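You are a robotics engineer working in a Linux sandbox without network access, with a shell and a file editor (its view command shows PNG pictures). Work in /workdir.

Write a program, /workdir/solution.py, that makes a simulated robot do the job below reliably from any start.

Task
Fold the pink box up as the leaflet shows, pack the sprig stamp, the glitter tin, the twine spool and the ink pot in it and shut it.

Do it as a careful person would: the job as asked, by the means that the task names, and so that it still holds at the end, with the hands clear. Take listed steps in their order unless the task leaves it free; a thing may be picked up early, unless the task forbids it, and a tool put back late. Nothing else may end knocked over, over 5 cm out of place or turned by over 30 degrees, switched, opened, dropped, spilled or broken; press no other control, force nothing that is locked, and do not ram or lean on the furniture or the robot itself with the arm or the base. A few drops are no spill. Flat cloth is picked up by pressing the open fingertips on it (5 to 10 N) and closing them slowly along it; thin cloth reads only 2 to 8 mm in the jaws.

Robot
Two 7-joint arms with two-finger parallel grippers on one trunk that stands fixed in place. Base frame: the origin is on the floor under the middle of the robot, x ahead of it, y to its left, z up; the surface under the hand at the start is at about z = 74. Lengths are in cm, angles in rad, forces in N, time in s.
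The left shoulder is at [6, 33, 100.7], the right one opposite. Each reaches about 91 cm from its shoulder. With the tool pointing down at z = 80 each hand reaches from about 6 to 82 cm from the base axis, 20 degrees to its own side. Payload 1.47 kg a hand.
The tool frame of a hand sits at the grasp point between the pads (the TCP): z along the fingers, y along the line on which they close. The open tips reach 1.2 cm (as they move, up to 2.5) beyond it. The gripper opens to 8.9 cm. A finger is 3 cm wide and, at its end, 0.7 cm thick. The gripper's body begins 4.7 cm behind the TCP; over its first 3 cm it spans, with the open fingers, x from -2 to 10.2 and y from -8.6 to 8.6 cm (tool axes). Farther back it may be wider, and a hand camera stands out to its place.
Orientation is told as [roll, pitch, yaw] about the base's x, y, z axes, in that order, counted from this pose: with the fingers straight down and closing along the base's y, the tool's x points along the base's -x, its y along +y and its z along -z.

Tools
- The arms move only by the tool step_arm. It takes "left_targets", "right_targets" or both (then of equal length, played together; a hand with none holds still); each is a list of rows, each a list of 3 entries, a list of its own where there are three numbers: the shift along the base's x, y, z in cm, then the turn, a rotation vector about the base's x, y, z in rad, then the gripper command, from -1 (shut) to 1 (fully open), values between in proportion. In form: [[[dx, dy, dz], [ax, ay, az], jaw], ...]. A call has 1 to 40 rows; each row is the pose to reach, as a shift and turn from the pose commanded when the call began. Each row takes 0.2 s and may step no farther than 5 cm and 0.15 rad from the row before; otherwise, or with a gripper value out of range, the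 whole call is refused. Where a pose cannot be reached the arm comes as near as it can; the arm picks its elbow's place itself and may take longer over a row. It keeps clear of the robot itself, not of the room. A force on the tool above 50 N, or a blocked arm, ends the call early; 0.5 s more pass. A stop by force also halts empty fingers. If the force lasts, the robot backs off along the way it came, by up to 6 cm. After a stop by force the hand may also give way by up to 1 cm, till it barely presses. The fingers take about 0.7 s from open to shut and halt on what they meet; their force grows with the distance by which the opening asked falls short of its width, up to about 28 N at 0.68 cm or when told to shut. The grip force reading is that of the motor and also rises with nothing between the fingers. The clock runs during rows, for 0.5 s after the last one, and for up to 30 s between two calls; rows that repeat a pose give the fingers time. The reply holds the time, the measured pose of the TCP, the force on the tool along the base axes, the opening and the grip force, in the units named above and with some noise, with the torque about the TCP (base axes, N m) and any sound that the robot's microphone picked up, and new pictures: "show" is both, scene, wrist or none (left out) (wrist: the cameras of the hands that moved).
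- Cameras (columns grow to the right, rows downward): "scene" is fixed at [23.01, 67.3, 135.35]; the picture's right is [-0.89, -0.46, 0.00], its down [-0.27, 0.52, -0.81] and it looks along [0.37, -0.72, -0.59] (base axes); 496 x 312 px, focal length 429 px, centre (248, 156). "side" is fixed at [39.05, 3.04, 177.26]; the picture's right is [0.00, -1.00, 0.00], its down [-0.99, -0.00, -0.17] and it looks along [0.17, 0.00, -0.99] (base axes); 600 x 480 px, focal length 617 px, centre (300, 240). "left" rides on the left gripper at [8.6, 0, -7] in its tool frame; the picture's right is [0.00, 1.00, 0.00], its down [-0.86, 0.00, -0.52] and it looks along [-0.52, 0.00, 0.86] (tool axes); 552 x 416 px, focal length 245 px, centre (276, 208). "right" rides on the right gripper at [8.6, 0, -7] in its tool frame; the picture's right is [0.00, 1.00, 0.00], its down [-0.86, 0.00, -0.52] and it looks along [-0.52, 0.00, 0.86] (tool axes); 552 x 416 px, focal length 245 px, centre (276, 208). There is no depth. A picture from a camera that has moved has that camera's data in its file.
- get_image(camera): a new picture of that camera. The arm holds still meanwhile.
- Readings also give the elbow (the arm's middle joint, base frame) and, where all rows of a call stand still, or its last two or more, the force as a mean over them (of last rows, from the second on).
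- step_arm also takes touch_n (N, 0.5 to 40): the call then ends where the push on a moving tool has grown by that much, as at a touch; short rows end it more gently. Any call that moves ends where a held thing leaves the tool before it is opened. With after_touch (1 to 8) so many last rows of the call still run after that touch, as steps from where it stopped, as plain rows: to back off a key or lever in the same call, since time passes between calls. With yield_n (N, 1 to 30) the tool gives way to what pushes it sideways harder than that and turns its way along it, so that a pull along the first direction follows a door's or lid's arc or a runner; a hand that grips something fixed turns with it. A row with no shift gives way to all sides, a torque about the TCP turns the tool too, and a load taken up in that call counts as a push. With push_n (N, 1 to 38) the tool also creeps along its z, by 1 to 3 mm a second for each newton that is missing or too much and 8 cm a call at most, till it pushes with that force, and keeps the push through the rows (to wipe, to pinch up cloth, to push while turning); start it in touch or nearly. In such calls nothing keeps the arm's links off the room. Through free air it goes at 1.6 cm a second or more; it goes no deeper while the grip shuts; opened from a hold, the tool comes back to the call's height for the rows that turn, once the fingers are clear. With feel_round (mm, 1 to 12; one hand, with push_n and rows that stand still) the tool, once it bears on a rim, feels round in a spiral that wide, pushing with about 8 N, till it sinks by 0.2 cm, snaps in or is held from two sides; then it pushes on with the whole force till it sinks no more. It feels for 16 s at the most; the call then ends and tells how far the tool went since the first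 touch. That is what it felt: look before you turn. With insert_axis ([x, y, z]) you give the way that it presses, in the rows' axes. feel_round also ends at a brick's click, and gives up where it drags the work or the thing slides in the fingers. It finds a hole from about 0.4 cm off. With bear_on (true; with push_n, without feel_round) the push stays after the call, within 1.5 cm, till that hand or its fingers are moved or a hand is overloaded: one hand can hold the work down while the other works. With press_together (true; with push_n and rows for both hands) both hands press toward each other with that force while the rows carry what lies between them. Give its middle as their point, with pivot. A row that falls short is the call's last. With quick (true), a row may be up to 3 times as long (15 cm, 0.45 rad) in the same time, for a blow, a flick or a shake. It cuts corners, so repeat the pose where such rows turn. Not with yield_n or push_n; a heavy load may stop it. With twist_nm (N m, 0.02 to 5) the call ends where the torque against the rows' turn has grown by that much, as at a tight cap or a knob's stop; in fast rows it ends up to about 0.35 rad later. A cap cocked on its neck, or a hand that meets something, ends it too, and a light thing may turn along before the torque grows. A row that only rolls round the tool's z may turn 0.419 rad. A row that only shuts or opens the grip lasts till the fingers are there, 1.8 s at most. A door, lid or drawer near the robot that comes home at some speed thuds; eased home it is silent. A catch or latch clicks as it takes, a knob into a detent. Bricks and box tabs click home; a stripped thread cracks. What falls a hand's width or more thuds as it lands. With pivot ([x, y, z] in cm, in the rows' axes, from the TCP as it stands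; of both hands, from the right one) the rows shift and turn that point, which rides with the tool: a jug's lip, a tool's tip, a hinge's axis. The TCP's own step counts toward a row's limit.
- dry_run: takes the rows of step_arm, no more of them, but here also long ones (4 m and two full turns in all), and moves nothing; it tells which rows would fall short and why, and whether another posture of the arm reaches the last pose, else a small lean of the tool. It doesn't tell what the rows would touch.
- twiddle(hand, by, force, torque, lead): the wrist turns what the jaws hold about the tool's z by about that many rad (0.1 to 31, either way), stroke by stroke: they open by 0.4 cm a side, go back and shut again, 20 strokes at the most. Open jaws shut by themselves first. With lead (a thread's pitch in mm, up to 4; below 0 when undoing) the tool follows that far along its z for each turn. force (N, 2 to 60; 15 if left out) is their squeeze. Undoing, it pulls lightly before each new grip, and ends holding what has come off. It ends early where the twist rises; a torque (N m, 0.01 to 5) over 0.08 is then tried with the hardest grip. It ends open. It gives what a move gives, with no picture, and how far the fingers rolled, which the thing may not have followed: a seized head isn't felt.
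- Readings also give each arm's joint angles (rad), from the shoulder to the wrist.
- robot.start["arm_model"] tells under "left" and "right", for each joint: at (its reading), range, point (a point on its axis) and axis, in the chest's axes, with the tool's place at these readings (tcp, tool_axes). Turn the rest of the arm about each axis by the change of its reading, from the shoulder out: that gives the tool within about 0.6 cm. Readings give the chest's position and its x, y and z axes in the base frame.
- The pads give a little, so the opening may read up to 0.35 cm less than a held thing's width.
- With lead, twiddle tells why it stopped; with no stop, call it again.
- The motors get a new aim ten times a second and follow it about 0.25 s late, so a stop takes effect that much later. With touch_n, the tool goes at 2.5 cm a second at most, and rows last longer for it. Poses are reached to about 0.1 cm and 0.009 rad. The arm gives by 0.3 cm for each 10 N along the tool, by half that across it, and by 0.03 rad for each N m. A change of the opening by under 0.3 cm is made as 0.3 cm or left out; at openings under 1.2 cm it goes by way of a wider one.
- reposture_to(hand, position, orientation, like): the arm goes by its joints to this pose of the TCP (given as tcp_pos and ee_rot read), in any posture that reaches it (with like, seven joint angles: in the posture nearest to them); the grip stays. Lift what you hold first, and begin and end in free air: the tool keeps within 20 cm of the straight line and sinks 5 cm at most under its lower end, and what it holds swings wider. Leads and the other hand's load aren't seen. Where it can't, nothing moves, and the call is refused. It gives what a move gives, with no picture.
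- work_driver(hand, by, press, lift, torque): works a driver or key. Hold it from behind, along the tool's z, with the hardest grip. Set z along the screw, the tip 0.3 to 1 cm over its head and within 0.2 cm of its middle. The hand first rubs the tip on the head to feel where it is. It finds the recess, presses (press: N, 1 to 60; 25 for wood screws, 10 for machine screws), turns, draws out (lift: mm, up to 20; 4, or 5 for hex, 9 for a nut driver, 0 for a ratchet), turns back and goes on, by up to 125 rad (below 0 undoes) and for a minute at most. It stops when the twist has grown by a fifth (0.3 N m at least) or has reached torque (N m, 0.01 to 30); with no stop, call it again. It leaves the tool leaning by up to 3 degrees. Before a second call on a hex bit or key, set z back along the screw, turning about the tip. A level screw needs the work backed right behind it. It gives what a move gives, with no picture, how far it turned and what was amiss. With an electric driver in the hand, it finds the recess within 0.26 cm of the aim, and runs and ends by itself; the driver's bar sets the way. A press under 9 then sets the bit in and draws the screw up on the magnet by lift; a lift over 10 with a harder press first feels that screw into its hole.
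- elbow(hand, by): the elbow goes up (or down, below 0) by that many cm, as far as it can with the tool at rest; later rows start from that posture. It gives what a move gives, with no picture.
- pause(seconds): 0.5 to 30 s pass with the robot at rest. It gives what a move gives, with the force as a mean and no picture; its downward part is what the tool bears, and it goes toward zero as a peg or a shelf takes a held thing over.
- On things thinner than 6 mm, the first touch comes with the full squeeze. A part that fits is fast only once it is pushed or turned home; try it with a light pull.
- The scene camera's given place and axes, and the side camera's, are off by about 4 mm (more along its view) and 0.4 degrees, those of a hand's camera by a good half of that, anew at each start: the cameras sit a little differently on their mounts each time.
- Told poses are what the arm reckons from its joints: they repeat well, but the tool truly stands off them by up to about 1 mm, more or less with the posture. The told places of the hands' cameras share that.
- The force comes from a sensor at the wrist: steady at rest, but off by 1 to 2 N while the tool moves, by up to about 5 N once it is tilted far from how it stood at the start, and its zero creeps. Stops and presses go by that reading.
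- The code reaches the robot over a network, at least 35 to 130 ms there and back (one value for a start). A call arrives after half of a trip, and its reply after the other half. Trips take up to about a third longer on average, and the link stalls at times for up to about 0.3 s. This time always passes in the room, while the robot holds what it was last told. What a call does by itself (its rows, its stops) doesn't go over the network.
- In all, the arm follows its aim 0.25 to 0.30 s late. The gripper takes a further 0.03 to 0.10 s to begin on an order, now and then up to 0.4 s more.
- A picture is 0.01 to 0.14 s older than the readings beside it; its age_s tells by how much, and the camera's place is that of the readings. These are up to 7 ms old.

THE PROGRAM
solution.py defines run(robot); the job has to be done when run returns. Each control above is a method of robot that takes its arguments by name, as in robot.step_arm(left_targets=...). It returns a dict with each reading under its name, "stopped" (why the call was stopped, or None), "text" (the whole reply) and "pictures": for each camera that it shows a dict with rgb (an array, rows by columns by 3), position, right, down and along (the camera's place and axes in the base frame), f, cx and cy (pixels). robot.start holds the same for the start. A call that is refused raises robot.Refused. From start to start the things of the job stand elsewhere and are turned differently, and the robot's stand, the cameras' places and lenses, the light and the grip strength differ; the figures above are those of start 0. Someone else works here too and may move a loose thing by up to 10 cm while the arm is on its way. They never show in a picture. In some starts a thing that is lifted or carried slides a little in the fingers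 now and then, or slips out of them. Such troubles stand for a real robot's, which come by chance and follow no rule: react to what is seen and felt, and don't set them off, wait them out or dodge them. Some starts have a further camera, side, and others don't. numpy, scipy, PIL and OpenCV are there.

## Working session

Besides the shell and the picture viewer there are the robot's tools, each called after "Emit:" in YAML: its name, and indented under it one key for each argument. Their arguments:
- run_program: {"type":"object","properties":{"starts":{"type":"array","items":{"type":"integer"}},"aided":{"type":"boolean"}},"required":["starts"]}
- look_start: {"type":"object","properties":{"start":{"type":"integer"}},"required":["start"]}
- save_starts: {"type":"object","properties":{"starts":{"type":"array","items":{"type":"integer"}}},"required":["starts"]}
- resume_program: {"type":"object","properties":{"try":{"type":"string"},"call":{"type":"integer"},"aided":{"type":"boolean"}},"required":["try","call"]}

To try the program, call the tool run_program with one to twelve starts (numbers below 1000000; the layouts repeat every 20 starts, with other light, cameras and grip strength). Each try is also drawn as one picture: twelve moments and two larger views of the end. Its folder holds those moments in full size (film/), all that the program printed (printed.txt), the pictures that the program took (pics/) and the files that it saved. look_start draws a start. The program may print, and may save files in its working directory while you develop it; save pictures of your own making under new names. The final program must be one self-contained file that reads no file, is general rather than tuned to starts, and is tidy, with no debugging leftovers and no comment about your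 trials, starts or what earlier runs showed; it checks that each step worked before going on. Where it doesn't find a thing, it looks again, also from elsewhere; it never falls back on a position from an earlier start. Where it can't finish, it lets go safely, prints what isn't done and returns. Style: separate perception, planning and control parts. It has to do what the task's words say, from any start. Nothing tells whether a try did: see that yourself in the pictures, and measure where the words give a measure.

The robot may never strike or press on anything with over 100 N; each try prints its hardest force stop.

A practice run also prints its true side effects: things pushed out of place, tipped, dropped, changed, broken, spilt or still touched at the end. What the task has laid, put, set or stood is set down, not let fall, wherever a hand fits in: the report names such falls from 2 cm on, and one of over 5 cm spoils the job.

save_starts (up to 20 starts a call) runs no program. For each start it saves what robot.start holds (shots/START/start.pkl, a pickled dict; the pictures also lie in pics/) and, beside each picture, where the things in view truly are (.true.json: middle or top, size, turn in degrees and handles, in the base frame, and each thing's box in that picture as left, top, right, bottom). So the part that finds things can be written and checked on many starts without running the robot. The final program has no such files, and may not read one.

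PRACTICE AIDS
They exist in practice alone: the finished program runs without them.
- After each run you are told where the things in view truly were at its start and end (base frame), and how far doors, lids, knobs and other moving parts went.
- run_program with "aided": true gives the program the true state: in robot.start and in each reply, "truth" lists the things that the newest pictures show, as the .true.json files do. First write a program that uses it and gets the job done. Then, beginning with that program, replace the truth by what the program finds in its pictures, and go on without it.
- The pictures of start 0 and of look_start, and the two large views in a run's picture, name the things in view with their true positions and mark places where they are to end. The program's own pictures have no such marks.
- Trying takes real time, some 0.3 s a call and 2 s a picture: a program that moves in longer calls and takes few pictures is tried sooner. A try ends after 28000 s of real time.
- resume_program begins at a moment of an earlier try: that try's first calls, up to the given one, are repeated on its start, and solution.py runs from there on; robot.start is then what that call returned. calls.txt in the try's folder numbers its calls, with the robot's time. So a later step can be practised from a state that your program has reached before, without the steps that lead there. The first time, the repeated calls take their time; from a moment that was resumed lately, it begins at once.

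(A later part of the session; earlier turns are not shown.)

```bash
        self.box = Box({'x': 0.0, 'y': 0.0, 'yaw': 90.0})
        self.items = []

    @property
    def front_hand(self):
        return 'right' if sin(self.box['yaw']) > 0 else 'left'

    @property
    def lid_hand(self):
        return 'left' if sin(self.box['yaw']) > 0 else 'right'

    def obstacles(self, without=None):
        return Obstacles(self.room, self.box, [item for item in self.items if item is not without])

    def travel(self, hand, goal):
        self.arms.glide({hand: travel_path(hand, self.arms.aim[hand], goal, self.obstacles())})

    def rest(self, *hands):
        paths = {}
        for hand in hands:
            start, goal = self.arms.aim[hand], rest_pose(hand)
            if np.linalg.norm(start.position - goal.position) > 1:
                paths[hand] = (travel_path(hand, start, goal, self.obstacles()) if self.room
                               else through(hand, [start, at_height(start, 32), goal]))
        if paths:
            self.arms.glide(paths)

    def overviews(self):
        """Yields a growing list of views: from the resting hands, then from elsewhere."""
        self.rest(*HANDS)
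        views = [self.eyes.view(hand) for hand in HANDS]
        yield views
        for x, y, height, yaw, pitch in self.SEARCH_POSES:
            for hand, s in HANDS.items():
                goal = Pose(vec(x, s * y, TABLE_Z + height), orientation(s * yaw, pitch), OPEN)
                self.arms.glide({hand: between(hand, self.arms.aim[hand], goal)})
                views = views + [self.eyes.view(hand)]
                self.rest(hand)
            yield views
        yield views + [self.eyes.view(name) for name in self.eyes.cameras if name not in HANDS]

    def survey(self, creases=None):
        """Finds the table, the box and the items afresh; the named creases are searched over their ranges."""
        creases = creases or {}
        spreads = {'x': 2.0, 'y': 2.0, 'yaw': 6.0, **dict.fromkeys(creases, 15.0)}
        missing = 'the table or the leaflet'
        for views in self.overviews():
            self.room = self.room or find_room(views)
            if not self.room:
                continue
            finder, missing = BoxFinder(views, self.room), 'the box'
            box = self.box if finder.agreement(self.box) > 0.8 else finder.anywhere(self.box)
            box = finder.by_area(box, spreads, creases)
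            fit = finder.by_edges(box, box, spreads)
            if fit.agreement < 0.8:
                continue
            self.box, self.items, missing = fit.box, find_items(views, self.room), 'an item'
            if len(self.items) == len(ITEMS):
                return
        raise Setback(missing + ' is not to be seen')

    def look(self, hands, creases=None, drift=0.5):
        """Trues the box's place from where the hands are, and measures the named creases."""
        creases = creases or {}
        spreads = {'x': drift, 'y': drift, 'yaw': 3 * drift, **dict.fromkeys(creases, 10.0)}
        finder = BoxFinder([self.eyes.view(hand) for hand in hands], self.room)
        rough = finder.by_area(self.box, spreads, creases)
        fit = finder.by_edges(rough, self.box.having({name: rough[name] for name in creases}), spreads)
        if fit.agreement < 0.8 or np.linalg.norm(fit.box.origin - self.box.origin) > 2.5:
            raise Setback('the box is not where it was')
        self.box = fit.box
        return fit

    def calibrate(self):
        """Finds how the hand cameras sit on their mounts, from views of the flat blank from several sides."""
        views = []
        for hand, s in HANDS.items():
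            for x, y, height, yaw, pitch in ((-6, 10, 20, 0, 15), (-2, 2, 16, 90, 20), (-8, 8, 14, 170, 12)):
                goal = Pose(vec(self.box['x'] + x, s * y, TABLE_Z + height), orientation(s * yaw, pitch), OPEN)
                self.travel(hand, goal)
                views.append(self.eyes.view(hand))
            self.rest(hand)
        finder, cameras = BoxFinder(views, self.room), [self.eyes.cameras[hand] for hand in HANDS]
        fit = finder.by_edges(self.box, self.box, {'x': 1.0, 'y': 1.0, 'yaw': 3.0}, cameras)
        if min(BoxFinder([view], self.room).agreement(fit.box) for view in views) < 0.85:
            for camera in cameras:
                camera.mount = np.zeros(6)
            raise Setback('the views of the blank disagree')
        self.box = fit.box
E
cat > src/g_items.py <<'E'


class Carrier:
    """Picks the items up and sets them down."""
    CARRY_HEIGHT = 2.9

    def __init__(self, bench):
        self.bench, self.arms = bench, bench.arms

    def hand_for(self, item):
        return 'left' if item.position[1] > 0 else 'right'

    def choose_grasp(self, hand, item):
        bench = self.bench
        obstacles = bench.obstacles(without=item)
        for grasp in grasp_choices(hand, item, self.arms.shoulder(hand), obstacles)[:40]:
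            way = travel_path(hand, self.arms.aim[hand], grasp_pose(grasp, item.position, 2.4, 6), obstacles)
            if self.arms.reaches(hand, way + [grasp_pose(grasp, item.position + vec(1, 0, 0), 2.4)]):
                return grasp
        raise Setback(f'no grasp reaches the {item.name}')

    def pick(self, hand, item):
        """Takes an item after a last look from above it. Returns it as then seen, and the grasp."""
        bench, arms = self.bench, self.arms
        grasp = self.choose_grasp(hand, item)
        bench.travel(hand, grasp_pose(grasp, item.position, OPEN, 6))
        seen = [other for other in find_items([bench.eyes.view(hand)], bench.room)
                if np.linalg.norm(other.position - item.position) < 2.5]
        if not seen:
            raise Setback(f'the {item.name} is not where it was')
        bench.items = [other for other in bench.items if other is not item]
        if not ITEMS[item.name].round:
            grasp = grasp._replace(yaw=grasp.yaw + wrap(seen[0].yaw - item.yaw, 90))
        item = item._replace(position=seen[0].position, yaw=seen[0].yaw)
        arms.glide({hand: [grasp_pose(grasp, item.position, 2.4, height) for height in (6, 6, 4, 2.8)]})
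        if arms.move(hand, [grasp_pose(grasp, item.position, 2.4)], touch=8):
            raise Setback(f'the fingers met something at the {item.name}')
        arms.move(hand, [grasp_pose(grasp, item.position, slack) for slack in (1.2, 0.4, -1.2, -1.2, -1.2)])
        if abs(arms.pose(hand).opening - grasp.width + 0.15) > 0.7:
            arms.move(hand, [grasp_pose(grasp, item.position, 2.4)] * 3)
            raise Setback(f'the fingers did not close on the {item.name}')
        self.carry(hand, [grasp_pose(grasp, item.position, -1.2, height) for height in (0.8, self.CARRY_HEIGHT)])
        return item, grasp

    def carry(self, hand, path):
        width = self.arms.pose(hand).opening
        self.arms.glide({hand: path}, holding=True)
        if self.arms.pose(hand).opening < width - 0.8:
            raise Setback('the item has slipped out')

    def set_down(self, hand, grasp, place, slack):
        """Lowers the held item until it bears on what is under it, and lets go."""
        arms = self.arms
        arms.move(hand, [grasp_pose(grasp, place, -1.2, -0.3)], touch=3, holding=True)
        height = arms.pose(hand).position[2] - grasp_pose(grasp, place).position[2]
        if height > 1.5:
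            self.carry(hand, [grasp_pose(grasp, place, -1.2, height + 1)])
            raise Setback('the item met something on its way down')
        height = max(height, 0.0)
        arms.move(hand, [grasp_pose(grasp, place, slack, height)] * 3)
        arms.glide({hand: [grasp_pose(grasp, place, slack, height + up) for up in (1.5, 4, 7)]})

    def park(self, hand, item, grasp, goal):
        """Sets the held item down at a free place that is out of the work's way."""
        bench = self.bench
        for place in parking_places(hand, item, bench.items, bench.room, bench.box, goal)[:60:4]:
            for turn in (0, 30, 60, -30):
                turned = grasp._replace(yaw=grasp.yaw + turn * HANDS[hand])
                down = grasp_pose(turned, place, 2.0)
                way = carry_path(hand, self.arms.aim[hand], grasp_pose(turned, place, -1.2, self.CARRY_HEIGHT),
                                 bench.obstacles())
                if bench.obstacles().clearance([down]) > 1 and self.arms.reaches(hand, way + [down]):
                    self.carry(hand, way)
                    self.set_down(hand, turned, place, 2.0)
                    bench.items.append(item._replace(position=place, yaw=item.yaw + turn * HANDS[hand]))
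                    return
        raise Setback(f'there is no free place for the {item.name}')

    def clear_for(self, goal):
        """Parks the items that lie where the box is to go or the hands have to work."""
        bench = self.bench
        for item in sorted(bench.items, key=lambda each: -abs(each.position[1])):
            if room_to_spare(item.position, bench.box, goal) < ITEMS[item.name].length / 2 + 0.5:
                hand = self.hand_for(item)
                bench.rest(*(other for other in HANDS if other != hand))
                self.park(hand, *self.pick(hand, item), goal)
E
cat > src/d_folding.py <<'E'


# ======================================================================================
# Planning: the folds
# ======================================================================================

TO_LID, TO_FRONT, TO_ROBOT = (0, 1), (0, -1), (-1, 0)


def tool(box, tip, lean=0.0, toward=TO_LID, camera=TO_ROBOT, opening=0.0, pad=None, load=None):
    """A hand pose told in the box frame.

    The tool points down and leans `toward` a direction. `tip` is the middle between the finger tips
    or, with `pad`, the pad's edge on the finger whose pad faces that way. `load` is the force that
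    the work is expected to put on the tool.
    """
    z = box.axes @ vec(toward[0] * sin(lean), toward[1] * sin(lean), -cos(lean))
    y = unit(np.cross(z, box.axes @ vec(*camera, 0)))
    position = box.to_world(tip) - z * tip_reach(opening)
    if pad is not None:
        position = position + y * np.sign(y @ box.axes @ vec(*pad, 0)) * opening / 2
    return Pose(position, np.stack([np.cross(y, z), y, z], 1), opening,
                None if load is None else box.axes @ vec(*load))


def pressing(box, spot, level, force, **how):
    """A slow landing on a spot at a level, ending in a push with the force."""
    return ([tool(box, (*spot, level + gap), **how) for gap in (3.0, 1.5, 0.7, 0.3, 0.1)]
            + [tool(box, (*spot, level), load=(0, 0, force * share), **how) for share in (0.1, 0.3, 0.6, 1, 1, 1)])


def easing_off(pose, height):
    """From where a pressing hand truly is: unload first, so that nothing is dragged, then rise."""
    return [pose, pose, shifted(pose, 0.5 * UP), shifted(pose, height * UP)]


def sliding(box, goal, force):
    """Open finger tips that press on the base grip the card better than the table does."""
    stages = slide_stages(box, goal)
    return [tool(stage, (0, 3.0, CARD), opening=OPEN, load=(0, 0, force)) for stage in stages + [goal] * 2]
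E
cat > src/h_job.py <<'E'


class Folder:
    """The steps of the leaflet."""

    def __init__(self, bench, carrier):
        self.bench, self.arms, self.carrier = bench, bench.arms, carrier

    def let_up(self, hand, height=6.0):
        self.arms.move(hand, easing_off(self.arms.pose(hand)._replace(opening=self.arms.aim[hand].opening), height))

    def square_up(self):
        """Slides the box to its work place, unless it lies there."""
        bench = self.bench
        for _ in range(4):
            goal = work_place(bench.box, bench.room)
            self.carrier.clear_for(goal)
            if np.linalg.norm(goal.origin - bench.box.origin) < 1.0 and abs(goal['yaw'] - bench.box['yaw']) < 2.5:
                return
            hand = bench.front_hand if bench.box['yaw'] < goal['yaw'] else bench.lid_hand
            hand = 'left' if bench.box['yaw'] > goal['yaw'] else 'right'
            bench.rest(*(other for other in HANDS if other != hand))
            bench.travel(hand, tool(bench.box, (0, 3.0, 12), opening=OPEN))
            bench.look([hand], drift=1.0)
            self.arms.move(hand, pressing(bench.box, (0, 3.0), CARD, 12, opening=OPEN) + sliding(bench.box, goal, 12))
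            self.let_up(hand)
            bench.box = goal
            bench.survey()
        raise Setback('the box does not follow the fingers')


# ======================================================================================
# The job
# ======================================================================================

class Job:
    ATTEMPTS = 4

    def __init__(self, robot):
        self.robot = robot
        self.bench = Bench(robot)
        self.carrier = Carrier(self.bench)
        self.folder = Folder(self.bench, self.carrier)

    def steps(self):
        return [('find the box and the items', self.bench.survey),
                ('lay the blank square', self.folder.square_up),
                ('check the hand cameras', self.bench.calibrate)]

    def run(self, first=0):
        for title, step in self.steps()[first:]:
            step()


def run(robot):
    Job(robot).run()
E
cat > dev/harness.py <<'E'


# ---------------- development harness (not part of the final program) ----------------
import pickle, os, json, traceback, time
np.set_printoptions(precision=2, suppress=True, linewidth=200)
class Spy:
    def __init__(s, r, n0=0):
        s.r = r; s.start = dict(r.start); s.Refused = r.Refused; s.n = n0; s.truth = {}; s.fresh = {}; s.k = 0; s.t = 0
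        if 'arm_model' not in s.start: s.start['arm_model'] = pickle.load(open('/workdir/shots/1/start.pkl', 'rb'))['arm_model']; s.start['pictures'] = dict.fromkeys(('left', 'right', 'scene'))
        for t in r.start.get('truth') or []: s.truth[t['name']] = t
    def __getattr__(s, name):
        if name.startswith('__') or name == 'r': raise AttributeError(name)
        f = getattr(s.r, name)
        def call(**k):
            rep = f(**k); s.n += 1; s.t = rep.get('time_s', s.t)
            if name == 'get_image':
                for t in rep.get('truth') or []: s.truth[t['name']] = t; s.fresh[t['name']] = t
                s.pic = rep['pictures'][k['camera']]
            ex = ' | '.join(l for l in rep['text'].split('\n') if not l.startswith(('time_s', 'left_', 'right_', 'chest', 'truth', 'left joints', 'right joints')) and 'as much as was asked' not in l)
            if name == 'dry_run':
                if DEV.get('dry'): print('   dry:', ex[:260])
            elif name != 'get_image' and ex.strip(): print(f'   [{s.n}] {ex[:260]}')
            return rep
        return call
def short(n): return n.replace('near ', 'N').replace('far ', 'F').replace('front ear', 'fe').replace('back ear', 'be').replace(' ', '_')
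def true_angles(spy, box):
    out = {}
    for n, t in spy.fresh.items():
        if 'now' in t and n.startswith('pink box'):
            k = n[9:].replace('lid wing', 'wing').replace('lid flap', 'flap')
            if k.split()[0] in ('left', 'right'): k = ('far ' if box.to_box(t['pivot'])[0] > 0 else 'near ') + k.split(' ', 1)[1]
            out[k] = t['now']
    return out
def compare(spy, box, names=()):
    t = spy.truth.get('pink box'); s = ''
    if t and 'pink box' in spy.fresh: s = f"err uv {box.to_box(t['centre'])[:2] * -1} yaw {wrap(box['yaw'] - 90 - t['yaw']):.1f}"
    A = true_angles(spy, box)
    s += ' ' + ' '.join(f"{short(n)}={box[n]:.0f}/" + (f'{A[n]:.0f}' if n in A else '?') for n in PANELS if n in names or (n in A and abs(A[n] - box[n]) > 6))
    return s
def install(spy):
    oview, olook, osurvey, ocal, opick = Eyes.view, Bench.look, Bench.survey, Bench.calibrate, Carrier.pick
    def view(self, name):
        v = oview(self, name); spy.k += 1
        if DEV.get('keep', True):
            with open(f'v{spy.k:03d}.pkl', 'wb') as f: pickle.dump(dict(name=name, pic={**spy.pic, 'rgb': np.asarray(spy.pic['rgb'], np.uint8)}, rd={k: x for k, x in self.arms.readings.items() if k not in ('pictures', 'text', 'truth')}, truth=dict(spy.fresh), n=spy.n, **state(spy.job)), f)
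        return v
    def look(self, hands, creases=None, *a, **k):
        spy.fresh = {}
        try: fit = olook(self, hands, creases, *a, **k)
        except Setback as e: print(f'  look v{spy.k} FAILED', e, compare(spy, self.box, creases or ())); raise
        print(f'  look v{spy.k} c{spy.n} {"".join(h[0] for h in hands)} ag {fit.agreement:.2f} sd {max(fit.spread["x"], fit.spread["y"]):.2f}', compare(spy, self.box, creases or ()), *(f'±{fit.spread[n]:.0f}' for n in creases or ()))
        return fit
    def survey(self, creases=None, *a, **k):
        spy.fresh = {}; r = osurvey(self, creases, *a, **k)
        def e(i):
            t = spy.truth.get(i.name); return f'{i.name.split()[1][:3]}{i.position[:2].round()}' + (f'e{np.linalg.norm(i.position[:2] - t["centre"][:2]):.1f}' if t else '') + f'/{i.score:.2f}'
        print(f'  survey v{spy.k} box {self.box.origin[:2]} {self.box["yaw"]:.1f}', compare(spy, self.box, creases or ()), *map(e, self.items)); return r
    def calibrate(self):
        spy.fresh = {}; ocal(self); print(f'  calib v{spy.k}', compare(spy, self.box), *(self.eyes.cameras[h].mount for h in HANDS), 'edge %.1f ends %.0f %.0f' % self.room[:3], self.room.leaflet.origin[:2])
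    def pick(self, hand, item, *a, **k):
        i, g = opick(self, hand, item, *a, **k); t = spy.truth.get(i.name)
        print(f'  pick v{spy.k} {hand} {i.name} {i.position[:2]} yaw {g.yaw:.0f} tilt {g.tilt:.0f} w {self.arms.pose(hand).opening:.2f}', t and i.position[:2] - t['centre'][:2]); return i, g
    Eyes.view, Bench.look, Bench.survey, Bench.calibrate, Carrier.pick = view, look, survey, calibrate, pick
def state(job):
    b = job.bench
    return dict(room=b.room and (b.room[:3], b.room.leaflet.origin, b.room.leaflet.axes), box=(b.box.values, b.box.handed), items=[tuple(i) for i in b.items],
                cams={n: (c.mount, c.white) for n, c in b.eyes.cameras.items()}, aim={h: tuple(p) for h, p in b.arms.aim.items()})
def restore(job, S):
    b = job.bench
    if S['room']:
        lf = Leaflet(0, 0, 0); lf.origin, lf.axes = S['room'][1:]; b.room = Room(*S['room'][0], lf)
    b.box = Box(*S['box']); b.items = [Item(*i) for i in S['items']]
    for n, (m, w) in S['cams'].items(): c = b.eyes.cameras.setdefault(n, Camera()); c.mount, c.white = m, w
    b.arms.aim = {h: Pose(*p) for h, p in S['aim'].items()}
def run(robot):
    S = DEV.get('state') and pickle.load(open(DEV['state'], 'rb'))
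    spy = Spy(robot, S['n'] if S else 0); job = spy.job = Job(spy); install(spy); steps = Job.steps
    if S: restore(job, S)
    first = S['index'] if S else 0
    def wrapped(self):
        def wrap_step(i, title, f):
            def g():
                if i > DEV.get('last', 99): raise SystemExit
                if not os.path.exists(f's{i}.pkl'):
                    job.bench.arms.wait(0.5); pickle.dump(dict(index=i, n=spy.n, **state(job)), open(f's{i}.pkl', 'wb'))
                print(f'== {i} {title} (call {spy.n}, t {spy.t:.0f})'); return f()
            return g
        return [(t, wrap_step(i, t, f), *rest) for i, (t, f, *rest) in enumerate(steps(self))][first:]
    Job.steps = wrapped
    try: job.run()
    except SystemExit: pass
    except Exception: print(traceback.format_exc()[-900:])
    print(f'end call {spy.n} t {spy.t:.0f} views {spy.k}')
E
cat > dev/build.sh <<'E'
#!/bin/bash
# build.sh final | build.sh "dict(state=..., last=..)"
cd /workdir
cat src/*.py > solution.py
if [ "$1" != final ]; then echo -e "\nDEV = ${1:-dict()}" >> solution.py; cat dev/harness.py >> solution.py; fi
python3 -m py_compile solution.py && wc -l solution.py
E
chmod +x dev/build.sh; dev/build.sh "dict(dry=True)"
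cat > dev/load.py <<'E'
import glob,json,pickle,sys,time
for f in sorted(glob.glob('/workdir/src/*.py')): exec(compile(open(f).read(),f,'exec'))
np.set_printoptions(precision=2,suppress=True,linewidth=200)
from PIL import Image
def pose_of(rd,h): return Pose(np.array(rd[h+'_tcp_pos']),Rotation.from_euler('xyz',rd[h+'_ee_rot']).as_matrix()@TOOL_DOWN,max(0,rd[h+'_opening']))
def view_of(pic,rd,name,cam): return View(pic,cam,pose_of(rd,name) if name in HANDS else None,[pose_of(rd,h) for h in HANDS if h!=name])
def truth_of(s):
    T={}
    for f in glob.glob(f'/workdir/shots/{s}/pics/*.true.json'):
        for t in json.load(open(f))['things']: T[t['name']]=t
    return T
def rundir(r): return glob.glob(f'/workdir/runs/{int(r):03d}_*')[0]
def saved(r,k,cams=None):
    S=pickle.load(open(f'{rundir(r)}/v{k:03d}.pkl','rb')); c=(cams or {}).get(S['name'])
    if c is None: c=Camera(); c.mount,c.white=S['cams'][S['name']]
    S['view']=view_of(S['pic'],S['rd'],S['name'],c); S['box']=Box(*S['box'])
    if S['room']:
        lf=Leaflet(0,0,0); lf.origin,lf.axes=S['room'][1:]; S['room']=Room(*S['room'][0],lf)
    return S
def overlay(view,pic,box=None,room=None,items=(),k=2):
    im=cv2.resize(np.asarray(pic['rgb'],np.uint8),None,fx=k,fy=k,interpolation=cv2.INTER_CUBIC)
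    m=cv2.resize(view.clear.astype(np.uint8),None,fx=k,fy=k,interpolation=0); cv2.drawContours(im,cv2.findContours(m,cv2.RETR_LIST,2)[0],-1,(255,255,0),1)
    eye,ax=view.placement()
    def poly(P,c):
        for a,b in zip(P,np.roll(P,-1,0)):
            q=a+(b-a)*np.linspace(0,1,12)[:,None]; q=q[(q-eye)@ax[:,2]>1]
            if len(q)>1: cv2.polylines(im,[np.round(((view.pixels(q)+.5)*k-.5)*8).astype(np.int32)],False,c,1,cv2.LINE_AA,3)
    if box:
        for P in box.outlines(eye).values(): poly(P,(0,60,255))
    if room: poly(room.leaflet.board(),(0,160,0))
    for s in items:
        P=footprint(ITEMS[s.name],s.yaw)+s.position+UP*ITEMS[s.name].height; poly(P[cv2.convexHull(view.pixels(P).astype(np.float32),returnPoints=False).ravel()],(0,160,0))
    return im
def sheet(ims,cols,w,out='/workdir/v/m.png',labels=None):
    ims=[cv2.resize(i,(w,int(w*416/552)),interpolation=cv2.INTER_AREA) for i in ims]
    for i,l in zip(ims,labels or []): cv2.putText(i,str(l),(4,18),0,.6,(255,255,0),2)
    ims+=[ims[0]*0]*(-len(ims)%cols)
    Image.fromarray(np.vstack([np.hstack(ims[i:i+cols]) for i in range(0,len(ims),cols)])).save(out)
E
cat > dev/ov.py <<'E'
# ov.py run cols width k1 k2 ... : saved views with the box estimate that followed them
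exec(open('/workdir/dev/load.py').read())
import os
r,cols,w,*ks=map(int,sys.argv[1:]); ims=[]
for k in ks:
    S=saved(r,k); b=S['box']
    for j in range(k+1,k+7):
        if not os.path.exists(f'{rundir(r)}/v{j:03d}.pkl'): break
    F=f'{rundir(r)}/f{k:03d}.pkl'
    if os.path.exists(F): b=Box(*pickle.load(open(F,'rb')))
    ims.append(overlay(S['view'],S['pic'],b if b['x'] else None,S['room'],[Item(*i) for i in S['items']]))
sheet(ims,cols,w,labels=ks)
E
python3 - <<'E'
s=open('/workdir/dev/harness.py').read()
s=s.replace("def install(spy):\n","def install(spy):\n    def keep(box, k0):\n        for k in range(k0 + 1, spy.k + 1): pickle.dump((box.values, box.handed), open(f'f{k:03d}.pkl', 'wb'))\n")
s=s.replace("        spy.fresh = {}\n        try: fit","        spy.fresh = {}; k0 = spy.k\n        try: fit").replace("        return fit\n","        keep(self.box, k0); return fit\n")
s=s.replace("spy.fresh = {}; r = osurvey(self, creases, *a, **k)","spy.fresh = {}; k0 = spy.k; r = osurvey(self, creases, *a, **k); keep(self.box, k0)")
s=s.replace("spy.fresh = {}; ocal(self);","spy.fresh = {}; k0 = spy.k; ocal(self); keep(self.box, k0);")
open('/workdir/dev/harness.py','w').write(s)
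E
dev/build.sh "dict(dry=True)"
cat > dev/t2.py <<'E'
exec(open('/workdir/dev/load.py').read())
for s in [int(a) for a in sys.argv[1:]] or range(20):
    st=pickle.load(open(f'shots/{s}/start.pkl','rb')); T=truth_of(s)
    V=[view_of(st['pictures'][h],st,h,Camera()) for h in HANDS]
    room=find_room(V)
    if not room: print(s,'no room'); continue
    bf=BoxFinder(V,room); b=bf.anywhere(Box({'x':0,'y':0,'yaw':90})); fit=bf.by_edges(b,b,{'x':1,'y':1,'yaw':3}); b=fit.box
    it=find_items(V,room); goal=work_place(b,room)
    print(s,f'ag {fit.agreement:.2f}',' '.join(f'{x.name.split()[1][:3]} {np.linalg.norm(x.position[:2]-T[x.name]["centre"][:2]):.1f}/{x.score:.2f}' for x in it),end=' | ')
    for i in it:
        h='left' if i.position[1]>0 else 'right'; o=[x for x in it if x is not i]; t0=time.time()
        if room_to_spare(i.position,b,goal)<ITEMS[i.name].length/2+.5:
            P=parking_places(h,i,o,room,b,goal); g=grasp_choices(h,i,vec(6,33*HANDS[h],100.7),Obstacles(room,b,o))
            print(i.name.split()[1][:3],i.position[:2].round(),'->',P[0,:2].round() if len(P) else None,len(g),f'{time.time()-t0:.1f}s',end='; ')
            if len(P): it=[x if x is not i else i._replace(position=P[0]) for x in it]
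    print()
E
python3 dev/t2.py
```

```text
1306 solution.py
1308 solution.py
0 ag 0.97 tin 0.4/0.89 spo 1.2/0.85 sta 0.4/0.84 pot 0.5/0.82 | tin [68. 30.] -> [66. 37.] 80 0.1s; spo [ 75. -32.] -> [ 66. -42.] 74 0.1s; sta [ 64. -23.] -> [ 56. -43.] 12 0.0s; pot [60. 30.] -> [56. 39.] 80 0.1s; 
1 ag 0.99 spo 0.5/0.92 tin 0.5/0.86 sta 0.5/0.82 pot 0.1/0.81 | spo [ 66. -12.] -> [ 66. -37.] 80 0.1s; sta [ 47. -33.] -> [ 47. -43.] 12 0.0s; 
2 ag 0.98 sta 0.7/0.87 spo 0.9/0.86 tin 0.3/0.84 pot 0.3/0.83 | 
3 ag 0.98 tin 0.3/0.89 spo 0.2/0.88 pot 1.6/0.79 spo 21.9/0.69 | tin [68.  4.] -> [63. 37.] 80 0.1s; spo [ 55. -29.] -> [ 54. -39.] 80 0.1s; pot [71. 30.] -> [54. 43.] 78 0.1s; 
4 ag 0.99 sta 0.4/0.88 tin 0.5/0.86 pot 0.2/0.83 spo 0.5/0.73 | sta [ 51. -26.] -> [ 59. -39.] 12 0.0s; spo [ 60. -28.] -> [ 48. -43.] 79 0.1s; 
5 ag 0.99 tin 0.3/0.92 sta 0.2/0.88 spo 0.7/0.86 pot 0.5/0.80 | sta [ 56. -29.] -> [ 59. -37.] 12 0.0s; 
6 ag 0.99 sta 0.5/0.90 pot 0.3/0.80 spo 0.4/0.71 | sta [ 52. -29.] -> [ 57. -37.] 12 0.0s; spo [ 59. -27.] -> [ 66. -43.] 77 0.1s; 
7 ag 0.99 spo 0.2/0.91 pot 0.2/0.89 tin 0.3/0.85 sta 0.2/0.63 | spo [ 53. -20.] -> [ 63. -27.] 80 0.1s; pot [46. 31.] -> [50. 34.] 80 0.1s; sta [56.  1.] -> [40. 39.] 8 0.0s; 
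8 ag 0.99 spo 0.3/0.92 tin 0.4/0.90 pot 0.9/0.82 sta 0.2/0.62 | spo [ 46. -23.] -> [ 46. -43.] 80 0.1s; sta [ 61. -30.] -> [ 62. -37.] 12 0.0s; 
9 ag 0.99 spo 0.5/0.95 tin 0.4/0.88 sta 0.7/0.87 pot 0.2/0.81 | spo [ 35. -28.] -> [ 35. -37.] 80 0.1s; sta [ 56. -16.] -> [ 57. -34.] 12 0.0s; 
10 ag 0.98 spo 1.0/0.90 tin 0.8/0.85 pot 1.0/0.82 | spo [ 70. -29.] -> [ 46. -39.] 80 0.1s; 
11 ag 0.99 sta 0.2/0.92 spo 0.1/0.91 pot 0.4/0.85 tin 0.2/0.85 | sta [ 50. -23.] -> [ 63. -37.] 12 0.0s; spo [ 59. -23.] -> [ 54. -43.] 80 0.1s; pot [69. 21.] -> [57. 40.] 75 0.1s; 
12 ag 0.99 sta 0.3/0.91 spo 0.4/0.89 pot 0.4/0.89 tin 0.2/0.86 | sta [ 57. -32.] -> [ 57. -37.] 12 0.0s; tin [38. 29.] -> [39. 39.] 80 0.1s; 
13 ag 0.98 spo 0.4/0.85 tin 1.1/0.83 pot 0.2/0.83 | pot [55. 32.] -> [55. 39.] 80 0.1s; 
14 ag 1.00 spo 0.3/0.94 tin 0.6/0.88 sta 0.4/0.87 pot 1.0/0.82 | spo [ 50. -32.] -> [ 53. -37.] 80 0.1s; sta [ 57. -10.] -> [ 66. -31.] 20 0.0s; 
15 ag 0.97 spo 0.6/0.97 tin 0.3/0.86 pot 0.5/0.86 sta 1.0/0.85 | spo [ 41. -35.] -> [ 41. -39.] 80 0.1s; pot [34. 27.] -> [30. 40.] 80 0.1s; 
16 ag 0.98 sta 0.4/0.94 tin 0.4/0.88 spo 0.6/0.87 pot 0.4/0.87 | sta [ 53. -35.] -> [ 53. -43.] 12 0.0s; tin [63. 28.] -> [65. 40.] 80 0.1s; pot [56. 34.] -> [54. 39.] 80 0.1s; 
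17 ag 0.98 sta 0.3/0.93 tin 0.4/0.89 spo 0.6/0.88 pot 0.1/0.86 | sta [ 42. -31.] -> [ 43. -43.] 12 0.0s; 
18 ag 0.99 sta 0.3/0.92 spo 0.3/0.90 pot 0.2/0.87 tin 0.4/0.71 | sta [ 51. -21.] -> [ 52. -39.] 12 0.0s; 
19 ag 0.96 spo 0.4/0.92 tin 0.4/0.89 pot 0.9/0.88 sta 0.5/0.86 | spo [ 52. -34.] -> [ 53. -37.] 80 0.1s; sta [ 50. -13.] -> [ 66. -31.] 12 0.0s; 
```

Emit:
run_program:
  starts: [7,16]
  aided: true

```text
start 7: the program ran to its end; ended at 99 s after 59 calls; force stops 0; side effects: none; picture: runs/050_start7/film.png
truly, at the start (base frame, cm): pink box middle [39.0, -2.5, 74.1], turned 173.0 degrees; sprig stamp middle [56.5, 0.8, 75.1], turned 175.0 degrees; pink box inside top [39.0, -2.7, 74.3], turned 173.0 degrees; glitter tin middle [60.8, 34.0, 75.0], turned -115.0 degrees; twine spool middle [52.6, -20.1, 75.0], turned 68.0 degrees; ink pot middle [45.7, 31.7, 75.0], turned 129.0 degrees; pink box inner wall middle [41.0, 12.9, 74.1], turned to 0.0 degrees (shut 90.0, open 0.0); pink box wall top middle [40.6, 10.4, 74.1], turned to -0.0 degrees (shut 90.0, open 0.0); pink box front wall middle [40.3, 7.8, 74.1], turned to -0.0 degrees (shut 90.0, open 0.0); pink box left front ear middle [51.2, 6.7, 74.1], turned to -0.0 degrees (shut 90.0, open 0.0); pink box back wall middle [37.7, -12.8, 74.1], turned to -0.0 degrees (shut 90.0, open 0.0); pink box right front ear middle [29.5, 9.5, 74.1], turned to -0.0 degrees (shut 90.0, open 0.0); pink box right back ear middle [26.9, -11.4, 74.1], turned to 0.0 degrees (shut 90.0, open 0.0); pink box lid middle [36.5, -22.7, 74.1], turned to 0.0 degrees (shut 90.0, open 0.0); pink box left back ear middle [48.5, -14.2, 74.1], turned to 0.0 degrees (shut 90.0, open 0.0); pink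 box right side middle [28.2, -1.1, 74.1], turned to 0.0 degrees (shut 90.0, open 0.0)
truly, at the end (base frame, cm): pink box middle [37.5, 6.3, 74.2], turned 174.0 degrees; sprig stamp middle [51.3, 40.1, 75.1], turned 172.0 degrees; pink box inside top [37.5, 6.2, 74.3], turned 174.0 degrees; glitter tin middle [60.8, 34.0, 75.0], turned -115.0 degrees; twine spool middle [61.5, -26.8, 75.0], turned 68.0 degrees; ink pot middle [45.7, 31.7, 75.0], turned 129.0 degrees; pink box inner wall middle [39.1, 21.8, 74.2], turned to -0.0 degrees (shut 90.0, open 0.0); pink box lid flap middle [34.6, -23.3, 74.1], turned to 0.0 degrees (shut 90.0, open 0.0); pink box wall top middle [38.8, 19.3, 74.2], turned to 0.0 degrees (shut 90.0, open 0.0); pink box front wall middle [38.5, 16.7, 74.2], turned to 0.1 degrees (shut 90.0, open 0.0); pink box left lid wing middle [45.3, -15.2, 74.2], turned to 0.0 degrees (shut 90.0, open 0.0); pink box lid middle [35.5, -13.9, 74.2], turned to -0.0 degrees (shut 90.0, open 0.0); pink box left front ear middle [49.4, 15.9, 74.2], turned to 0.0 degrees (shut 90.0, open 0.0); pink box right front ear middle [27.7, 18.1, 74.2], turned to 0.0 degrees (shut 90.0, open 0.0); pink box right lid wing middle [25.6, -13.2, 74.2], turned to 0.0 degrees (shut 90.0, open 0.0); pink box left back ear middle [47.3, -5.1, 74.2], turned to 0.1 degrees (shut 90.0, open 0.0)
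truly, parts that move: pink box inner wall turns from 90 (shut) to 0 (open) degrees: 0 at the start, 0 to 0 on the way, -0 at the end; pink box wall top turns from 90 (shut) to 0 (open) degrees: -0 at the start, -0 to -0 on the way, 0 at the end; pink box front wall turns from 90 (shut) to 0 (open) degrees: -0 at the start, -0 to 0.1 on the way, 0.1 at the end; pink box left front ear turns from 90 (shut) to 0 (open) degrees: -0 at the start, -0 to -0 on the way, 0 at the end; pink box back wall turns from 90 (shut) to 0 (open) degrees: -0 at the start, -0 to -0 on the way, 0 at the end; pink box right front ear turns from 90 (shut) to 0 (open) degrees: -0 at the start, -0 to -0 on the way, 0 at the end; pink box right back ear turns from 90 (shut) to 0 (open) degrees: 0 at the start, 0 to 0.1 on the way, 0.1 at the end; pink box lid turns from 90 (shut) to 0 (open) degrees: 0 at the start, 0 to 0 on the way, -0 at the end
== 0 find the box and the items (call 1, t 1)
  survey v2 box [38.93 -2.44] 262.7 err uv [-0.07 -0.05] yaw -0.3  spo[ 53. -20.]e0.2/0.89 tin[60. 34.]e0.4/0.81 pot[46. 32.]e0.1/0.73 sta[56.  1.]e0.1/0.62
== 1 lay the blank square (call 5, t 5)
   dry: every row is in reach
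  pick v3 right twine spool [ 52.65 -19.91] yaw 346 tilt 0 w 3.33 [0.05 0.19]
   dry: every row is in reach
   dry: every row is in reach
  pick v4 left sprig stamp [56.41  0.69] yaw 352 tilt 0 w 5.51 [-0.09 -0.11]
   dry: every row is in reach
  look v5 c33 r ag 1.00 sd 0.04 err uv [-0.11 -0.15] yaw -0.3 
  survey v7 box [37.55  5.16] 263.7 err uv [-0.26 -0.03] yaw 0.7  spo[ 62. -27.]e0.1/0.90 sta[51. 40.]e0.1/0.84 tin[61. 34.]e0.3/0.83 pot[46. 32.]e0.2/0.73
  look v8 c40 r ag 1.00 sd 0.04 err uv [-0.16 -0.19] yaw 0.3 
  survey v10 box [37.41  6.01] 264.1 err uv [-0.19  0.01] yaw 0.1  spo[ 62. -27.]e0.2/0.88 sta[51. 40.]e0.1/0.84 tin[60. 34.]e0.5/0.83 pot[46. 31.]e0.2/0.74
  look v11 c47 r ag 0.99 sd 0.04 err uv [-0.08 -0.18] yaw -0.2 
  survey v13 box [37.33  6.31] 264.4 err uv [-0.17  0.  ] yaw 0.4  spo[ 62. -27.]e0.1/0.90 sta[51. 40.]e0.2/0.84 tin[61. 34.]e0.3/0.83 pot[46. 31.]e0.2/0.75
  look v14 c54 r ag 0.99 sd 0.04 err uv [-0.05 -0.16] yaw 0.1 
  survey v16 box [37.31  6.37] 264.5 err uv [-0.2  -0.05] yaw 0.5  spo[ 62. -27.]e0.2/0.90 sta[51. 40.]e0.3/0.84 tin[61. 34.]e0.3/0.83 pot[46. 32.]e0.2/0.74
Traceback (most recent call last):
  File "solution.py", line 1305, in run
    try: job.run()
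         ~~~~~~~^^
  File "solution.py", line 1207, in run
    step()
    ~~~~^^
  File "solution.py", line 1301, in g
    print(f'== {i} {title} (call {spy.n}, t {spy.t:.0f})'); return f()
                                                                   ~^^
  File "solution.py", line 1184, in square_up
    raise Setback('the box does not follow the fingers')
<run_path>.Setback: the box does not follow the fingers

end call 59 t 99 views 16

start 16: the program ran to its end; ended at 114 s after 72 calls; force stops 0; side effects: none; picture: runs/050_start16/film.png
truly, at the start (base frame, cm): pink box middle [51.3, 2.7, 74.1], turned -151.0 degrees; sprig stamp middle [53.0, -34.4, 75.1], turned 39.0 degrees; pink box inside top [51.4, 2.6, 74.3], turned -151.0 degrees; glitter tin middle [62.7, 27.7, 75.0], turned -153.0 degrees; twine spool middle [82.8, -28.2, 75.0], turned -1.0 degrees; ink pot middle [56.0, 34.1, 75.0], turned 1.0 degrees; pink box right back ear middle [46.8, -11.6, 74.1], turned to 0.0 degrees (shut 90.0, open 0.0); pink box right lid wing middle [52.7, -20.1, 74.1], turned to 0.0 degrees (shut 90.0, open 0.0); pink box back wall middle [56.4, -6.4, 74.1], turned to -0.0 degrees (shut 90.0, open 0.0); pink box lid middle [61.2, -15.0, 74.1], turned to 0.0 degrees (shut 90.0, open 0.0); pink box right side middle [41.8, -2.6, 74.1], turned to 0.0 degrees (shut 90.0, open 0.0); pink box inner wall middle [43.8, 16.3, 74.1], turned to 0.0 degrees (shut 90.0, open 0.0); pink box wall top middle [45.0, 14.1, 74.1], turned to -0.0 degrees (shut 90.0, open 0.0); pink box lid flap middle [65.8, -23.3, 74.1], turned to 0.0 degrees (shut 90.0, open 0.0); pink box front wall middle [46.3, 11.8, 74.1], turned to -0.0 degrees (shut 90.0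, open 0.0); pink box right front ear middle [36.6, 6.8, 74.1], turned to -0.0 degrees (shut 90.0, open 0.0)
truly, at the end (base frame, cm): pink box middle [48.4, 5.6, 74.2], turned -152.0 degrees; sprig stamp middle [52.5, -42.9, 75.1], turned 39.0 degrees; pink box inside top [48.5, 5.4, 74.3], turned -152.0 degrees; glitter tin middle [66.1, 41.6, 75.0], turned -152.0 degrees; twine spool middle [82.8, -28.2, 75.0], turned -1.0 degrees; ink pot middle [55.9, 38.9, 75.1], turned 2.0 degrees; pink box inner wall middle [41.2, 19.4, 74.2], turned to -0.0 degrees (shut 90.0, open 0.0); pink box wall top middle [42.4, 17.1, 74.2], turned to -0.0 degrees (shut 90.0, open 0.0); pink box front wall middle [43.6, 14.8, 74.2], turned to 0.0 degrees (shut 90.0, open 0.0); pink box right lid wing middle [49.2, -17.3, 74.2], turned to 0.0 degrees (shut 90.0, open 0.0); pink box left front ear middle [53.2, 20.1, 74.2], turned to 0.0 degrees (shut 90.0, open 0.0); pink box right front ear middle [33.8, 10.0, 74.2], turned to 0.0 degrees (shut 90.0, open 0.0); pink box right back ear middle [43.6, -8.7, 74.2], turned to 0.0 degrees (shut 90.0, open 0.0); pink box lid middle [57.9, -12.4, 74.1], turned to 0.0 degrees (shut 90.0, open 0.0); pink box lid flap middle [62.2, -20.8, 74.1], turned to 0.0 degrees (shut 90.0, open 0.0); pink box left side middle [58.1, 10.6, 74.2], turned to 0.0 degrees (shut 90.0, open 0.0)
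truly, parts that move: pink box right back ear turns from 90 (shut) to 0 (open) degrees: 0 at the start, 0 to 0 on the way, 0 at the end; pink box right lid wing turns from 90 (shut) to 0 (open) degrees: 0 at the start, 0 to 0 on the way, 0 at the end; pink box back wall turns from 90 (shut) to 0 (open) degrees: -0 at the start, -0 to -0 on the way, -0 at the end; pink box lid turns from 90 (shut) to 0 (open) degrees: 0 at the start, 0 to 0 on the way, 0 at the end; pink box right side turns from 90 (shut) to 0 (open) degrees: 0 at the start, 0 to 0 on the way, 0 at the end; pink box inner wall turns from 90 (shut) to 0 (open) degrees: 0 at the start, 0 to 0 on the way, -0 at the end; pink box wall top turns from 90 (shut) to 0 (open) degrees: -0 at the start, -0 to -0 on the way, -0 at the end; pink box lid flap turns from 90 (shut) to 0 (open) degrees: 0 at the start, 0 to 0 on the way, 0 at the end
== 0 find the box and the items (call 1, t 1)
  survey v2 box [51.39  2.61] 298.9 err uv [0.04 0.12] yaw -0.1  sta[ 54. -35.]e0.6/0.88 spo[ 83. -29.]e0.8/0.87 tin[63. 28.]e0.3/0.86 pot[56. 34.]e0.3/0.84
== 1 lay the blank square (call 5, t 5)
   dry: every row is in reach
  pick v3 right sprig stamp [ 53.21 -34.67] yaw 309 tilt 0 w 4.02 [ 0.21 -0.27]
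   dry: every row is in reach
   dry: every row is in reach
  pick v4 left ink pot [55.59 34.17] yaw 32 tilt 0 w 3.55 [-0.41  0.07]
   dry: every row is in reach
   dry: every row is in reach
  pick v5 left glitter tin [62.51 27.91] yaw 25 tilt 0 w 4.29 [-0.19  0.21]
   dry: every row is in reach
  look v6 c44 l ag 0.98 sd 0.07 err uv [-0.01 -0.76] yaw 0.2 
   [46] stopped in row 4 (left hand): the held thing left the tool; the commanded pose is now the measured one
  survey v8 box [48.86  4.72] -61.6 err uv [0.02 0.1 ] yaw -0.6  sta[ 53. -43.]e0.4/0.91 spo[ 83. -29.]e0.9/0.90 tin[66. 42.]e0.6/0.89 pot[56. 39.]e0.3/0.86
  look v9 c52 l ag 0.98 sd 0.05 err uv [ 0.01 -0.76] yaw -0.3 
   [54] stopped in row 5 (left hand): the held thing left the tool; the commanded pose is now the measured one
  survey v11 box [48.72  4.9 ] 298.1 err uv [-0.04  0.32] yaw 0.1  sta[ 53. -43.]e0.4/0.91 tin[66. 42.]e0.5/0.87 spo[ 83. -29.]e0.8/0.87 pot[56. 39.]e0.3/0.83
  look v12 c60 l ag 0.98 sd 0.05 err uv [ 0.   -0.75] yaw 0.3 
  survey v14 box [48.61  5.13] -62.3 err uv [-0.08  0.38] yaw -0.3  sta[ 53. -43.]e0.4/0.91 spo[ 83. -29.]e0.8/0.88 tin[66. 42.]e0.5/0.86 pot[56. 39.]e0.4/0.85
  look v15 c67 l ag 0.98 sd 0.05 err uv [-0.11 -0.69] yaw 0.0 
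  survey v17 box [48.6   5.24] 297.6 err uv [0.01 0.42] yaw -0.4  sta[ 53. -43.]e0.4/0.90 tin[66. 42.]e0.5/0.87 pot[56. 39.]e0.4/0.86 spo[ 83. -29.]e0.7/0.85
Traceback (most recent call last):
  File "solution.py", line 1305, in run
    try: job.run()
         ~~~~~~~^^
  File "solution.py", line 1207, in run
    step()
    ~~~~^^
  File "solution.py", line 1301, in g
    print(f'== {i} {title} (call {spy.n}, t {spy.t:.0f})'); return f()
                                                                   ~^^
  File "solution.py", line 1184, in square_up
    raise Setback('the box does not follow the fingers')
<run_path>.Setback: the box does not follow the fingers

end call 72 t 114 views 17
```

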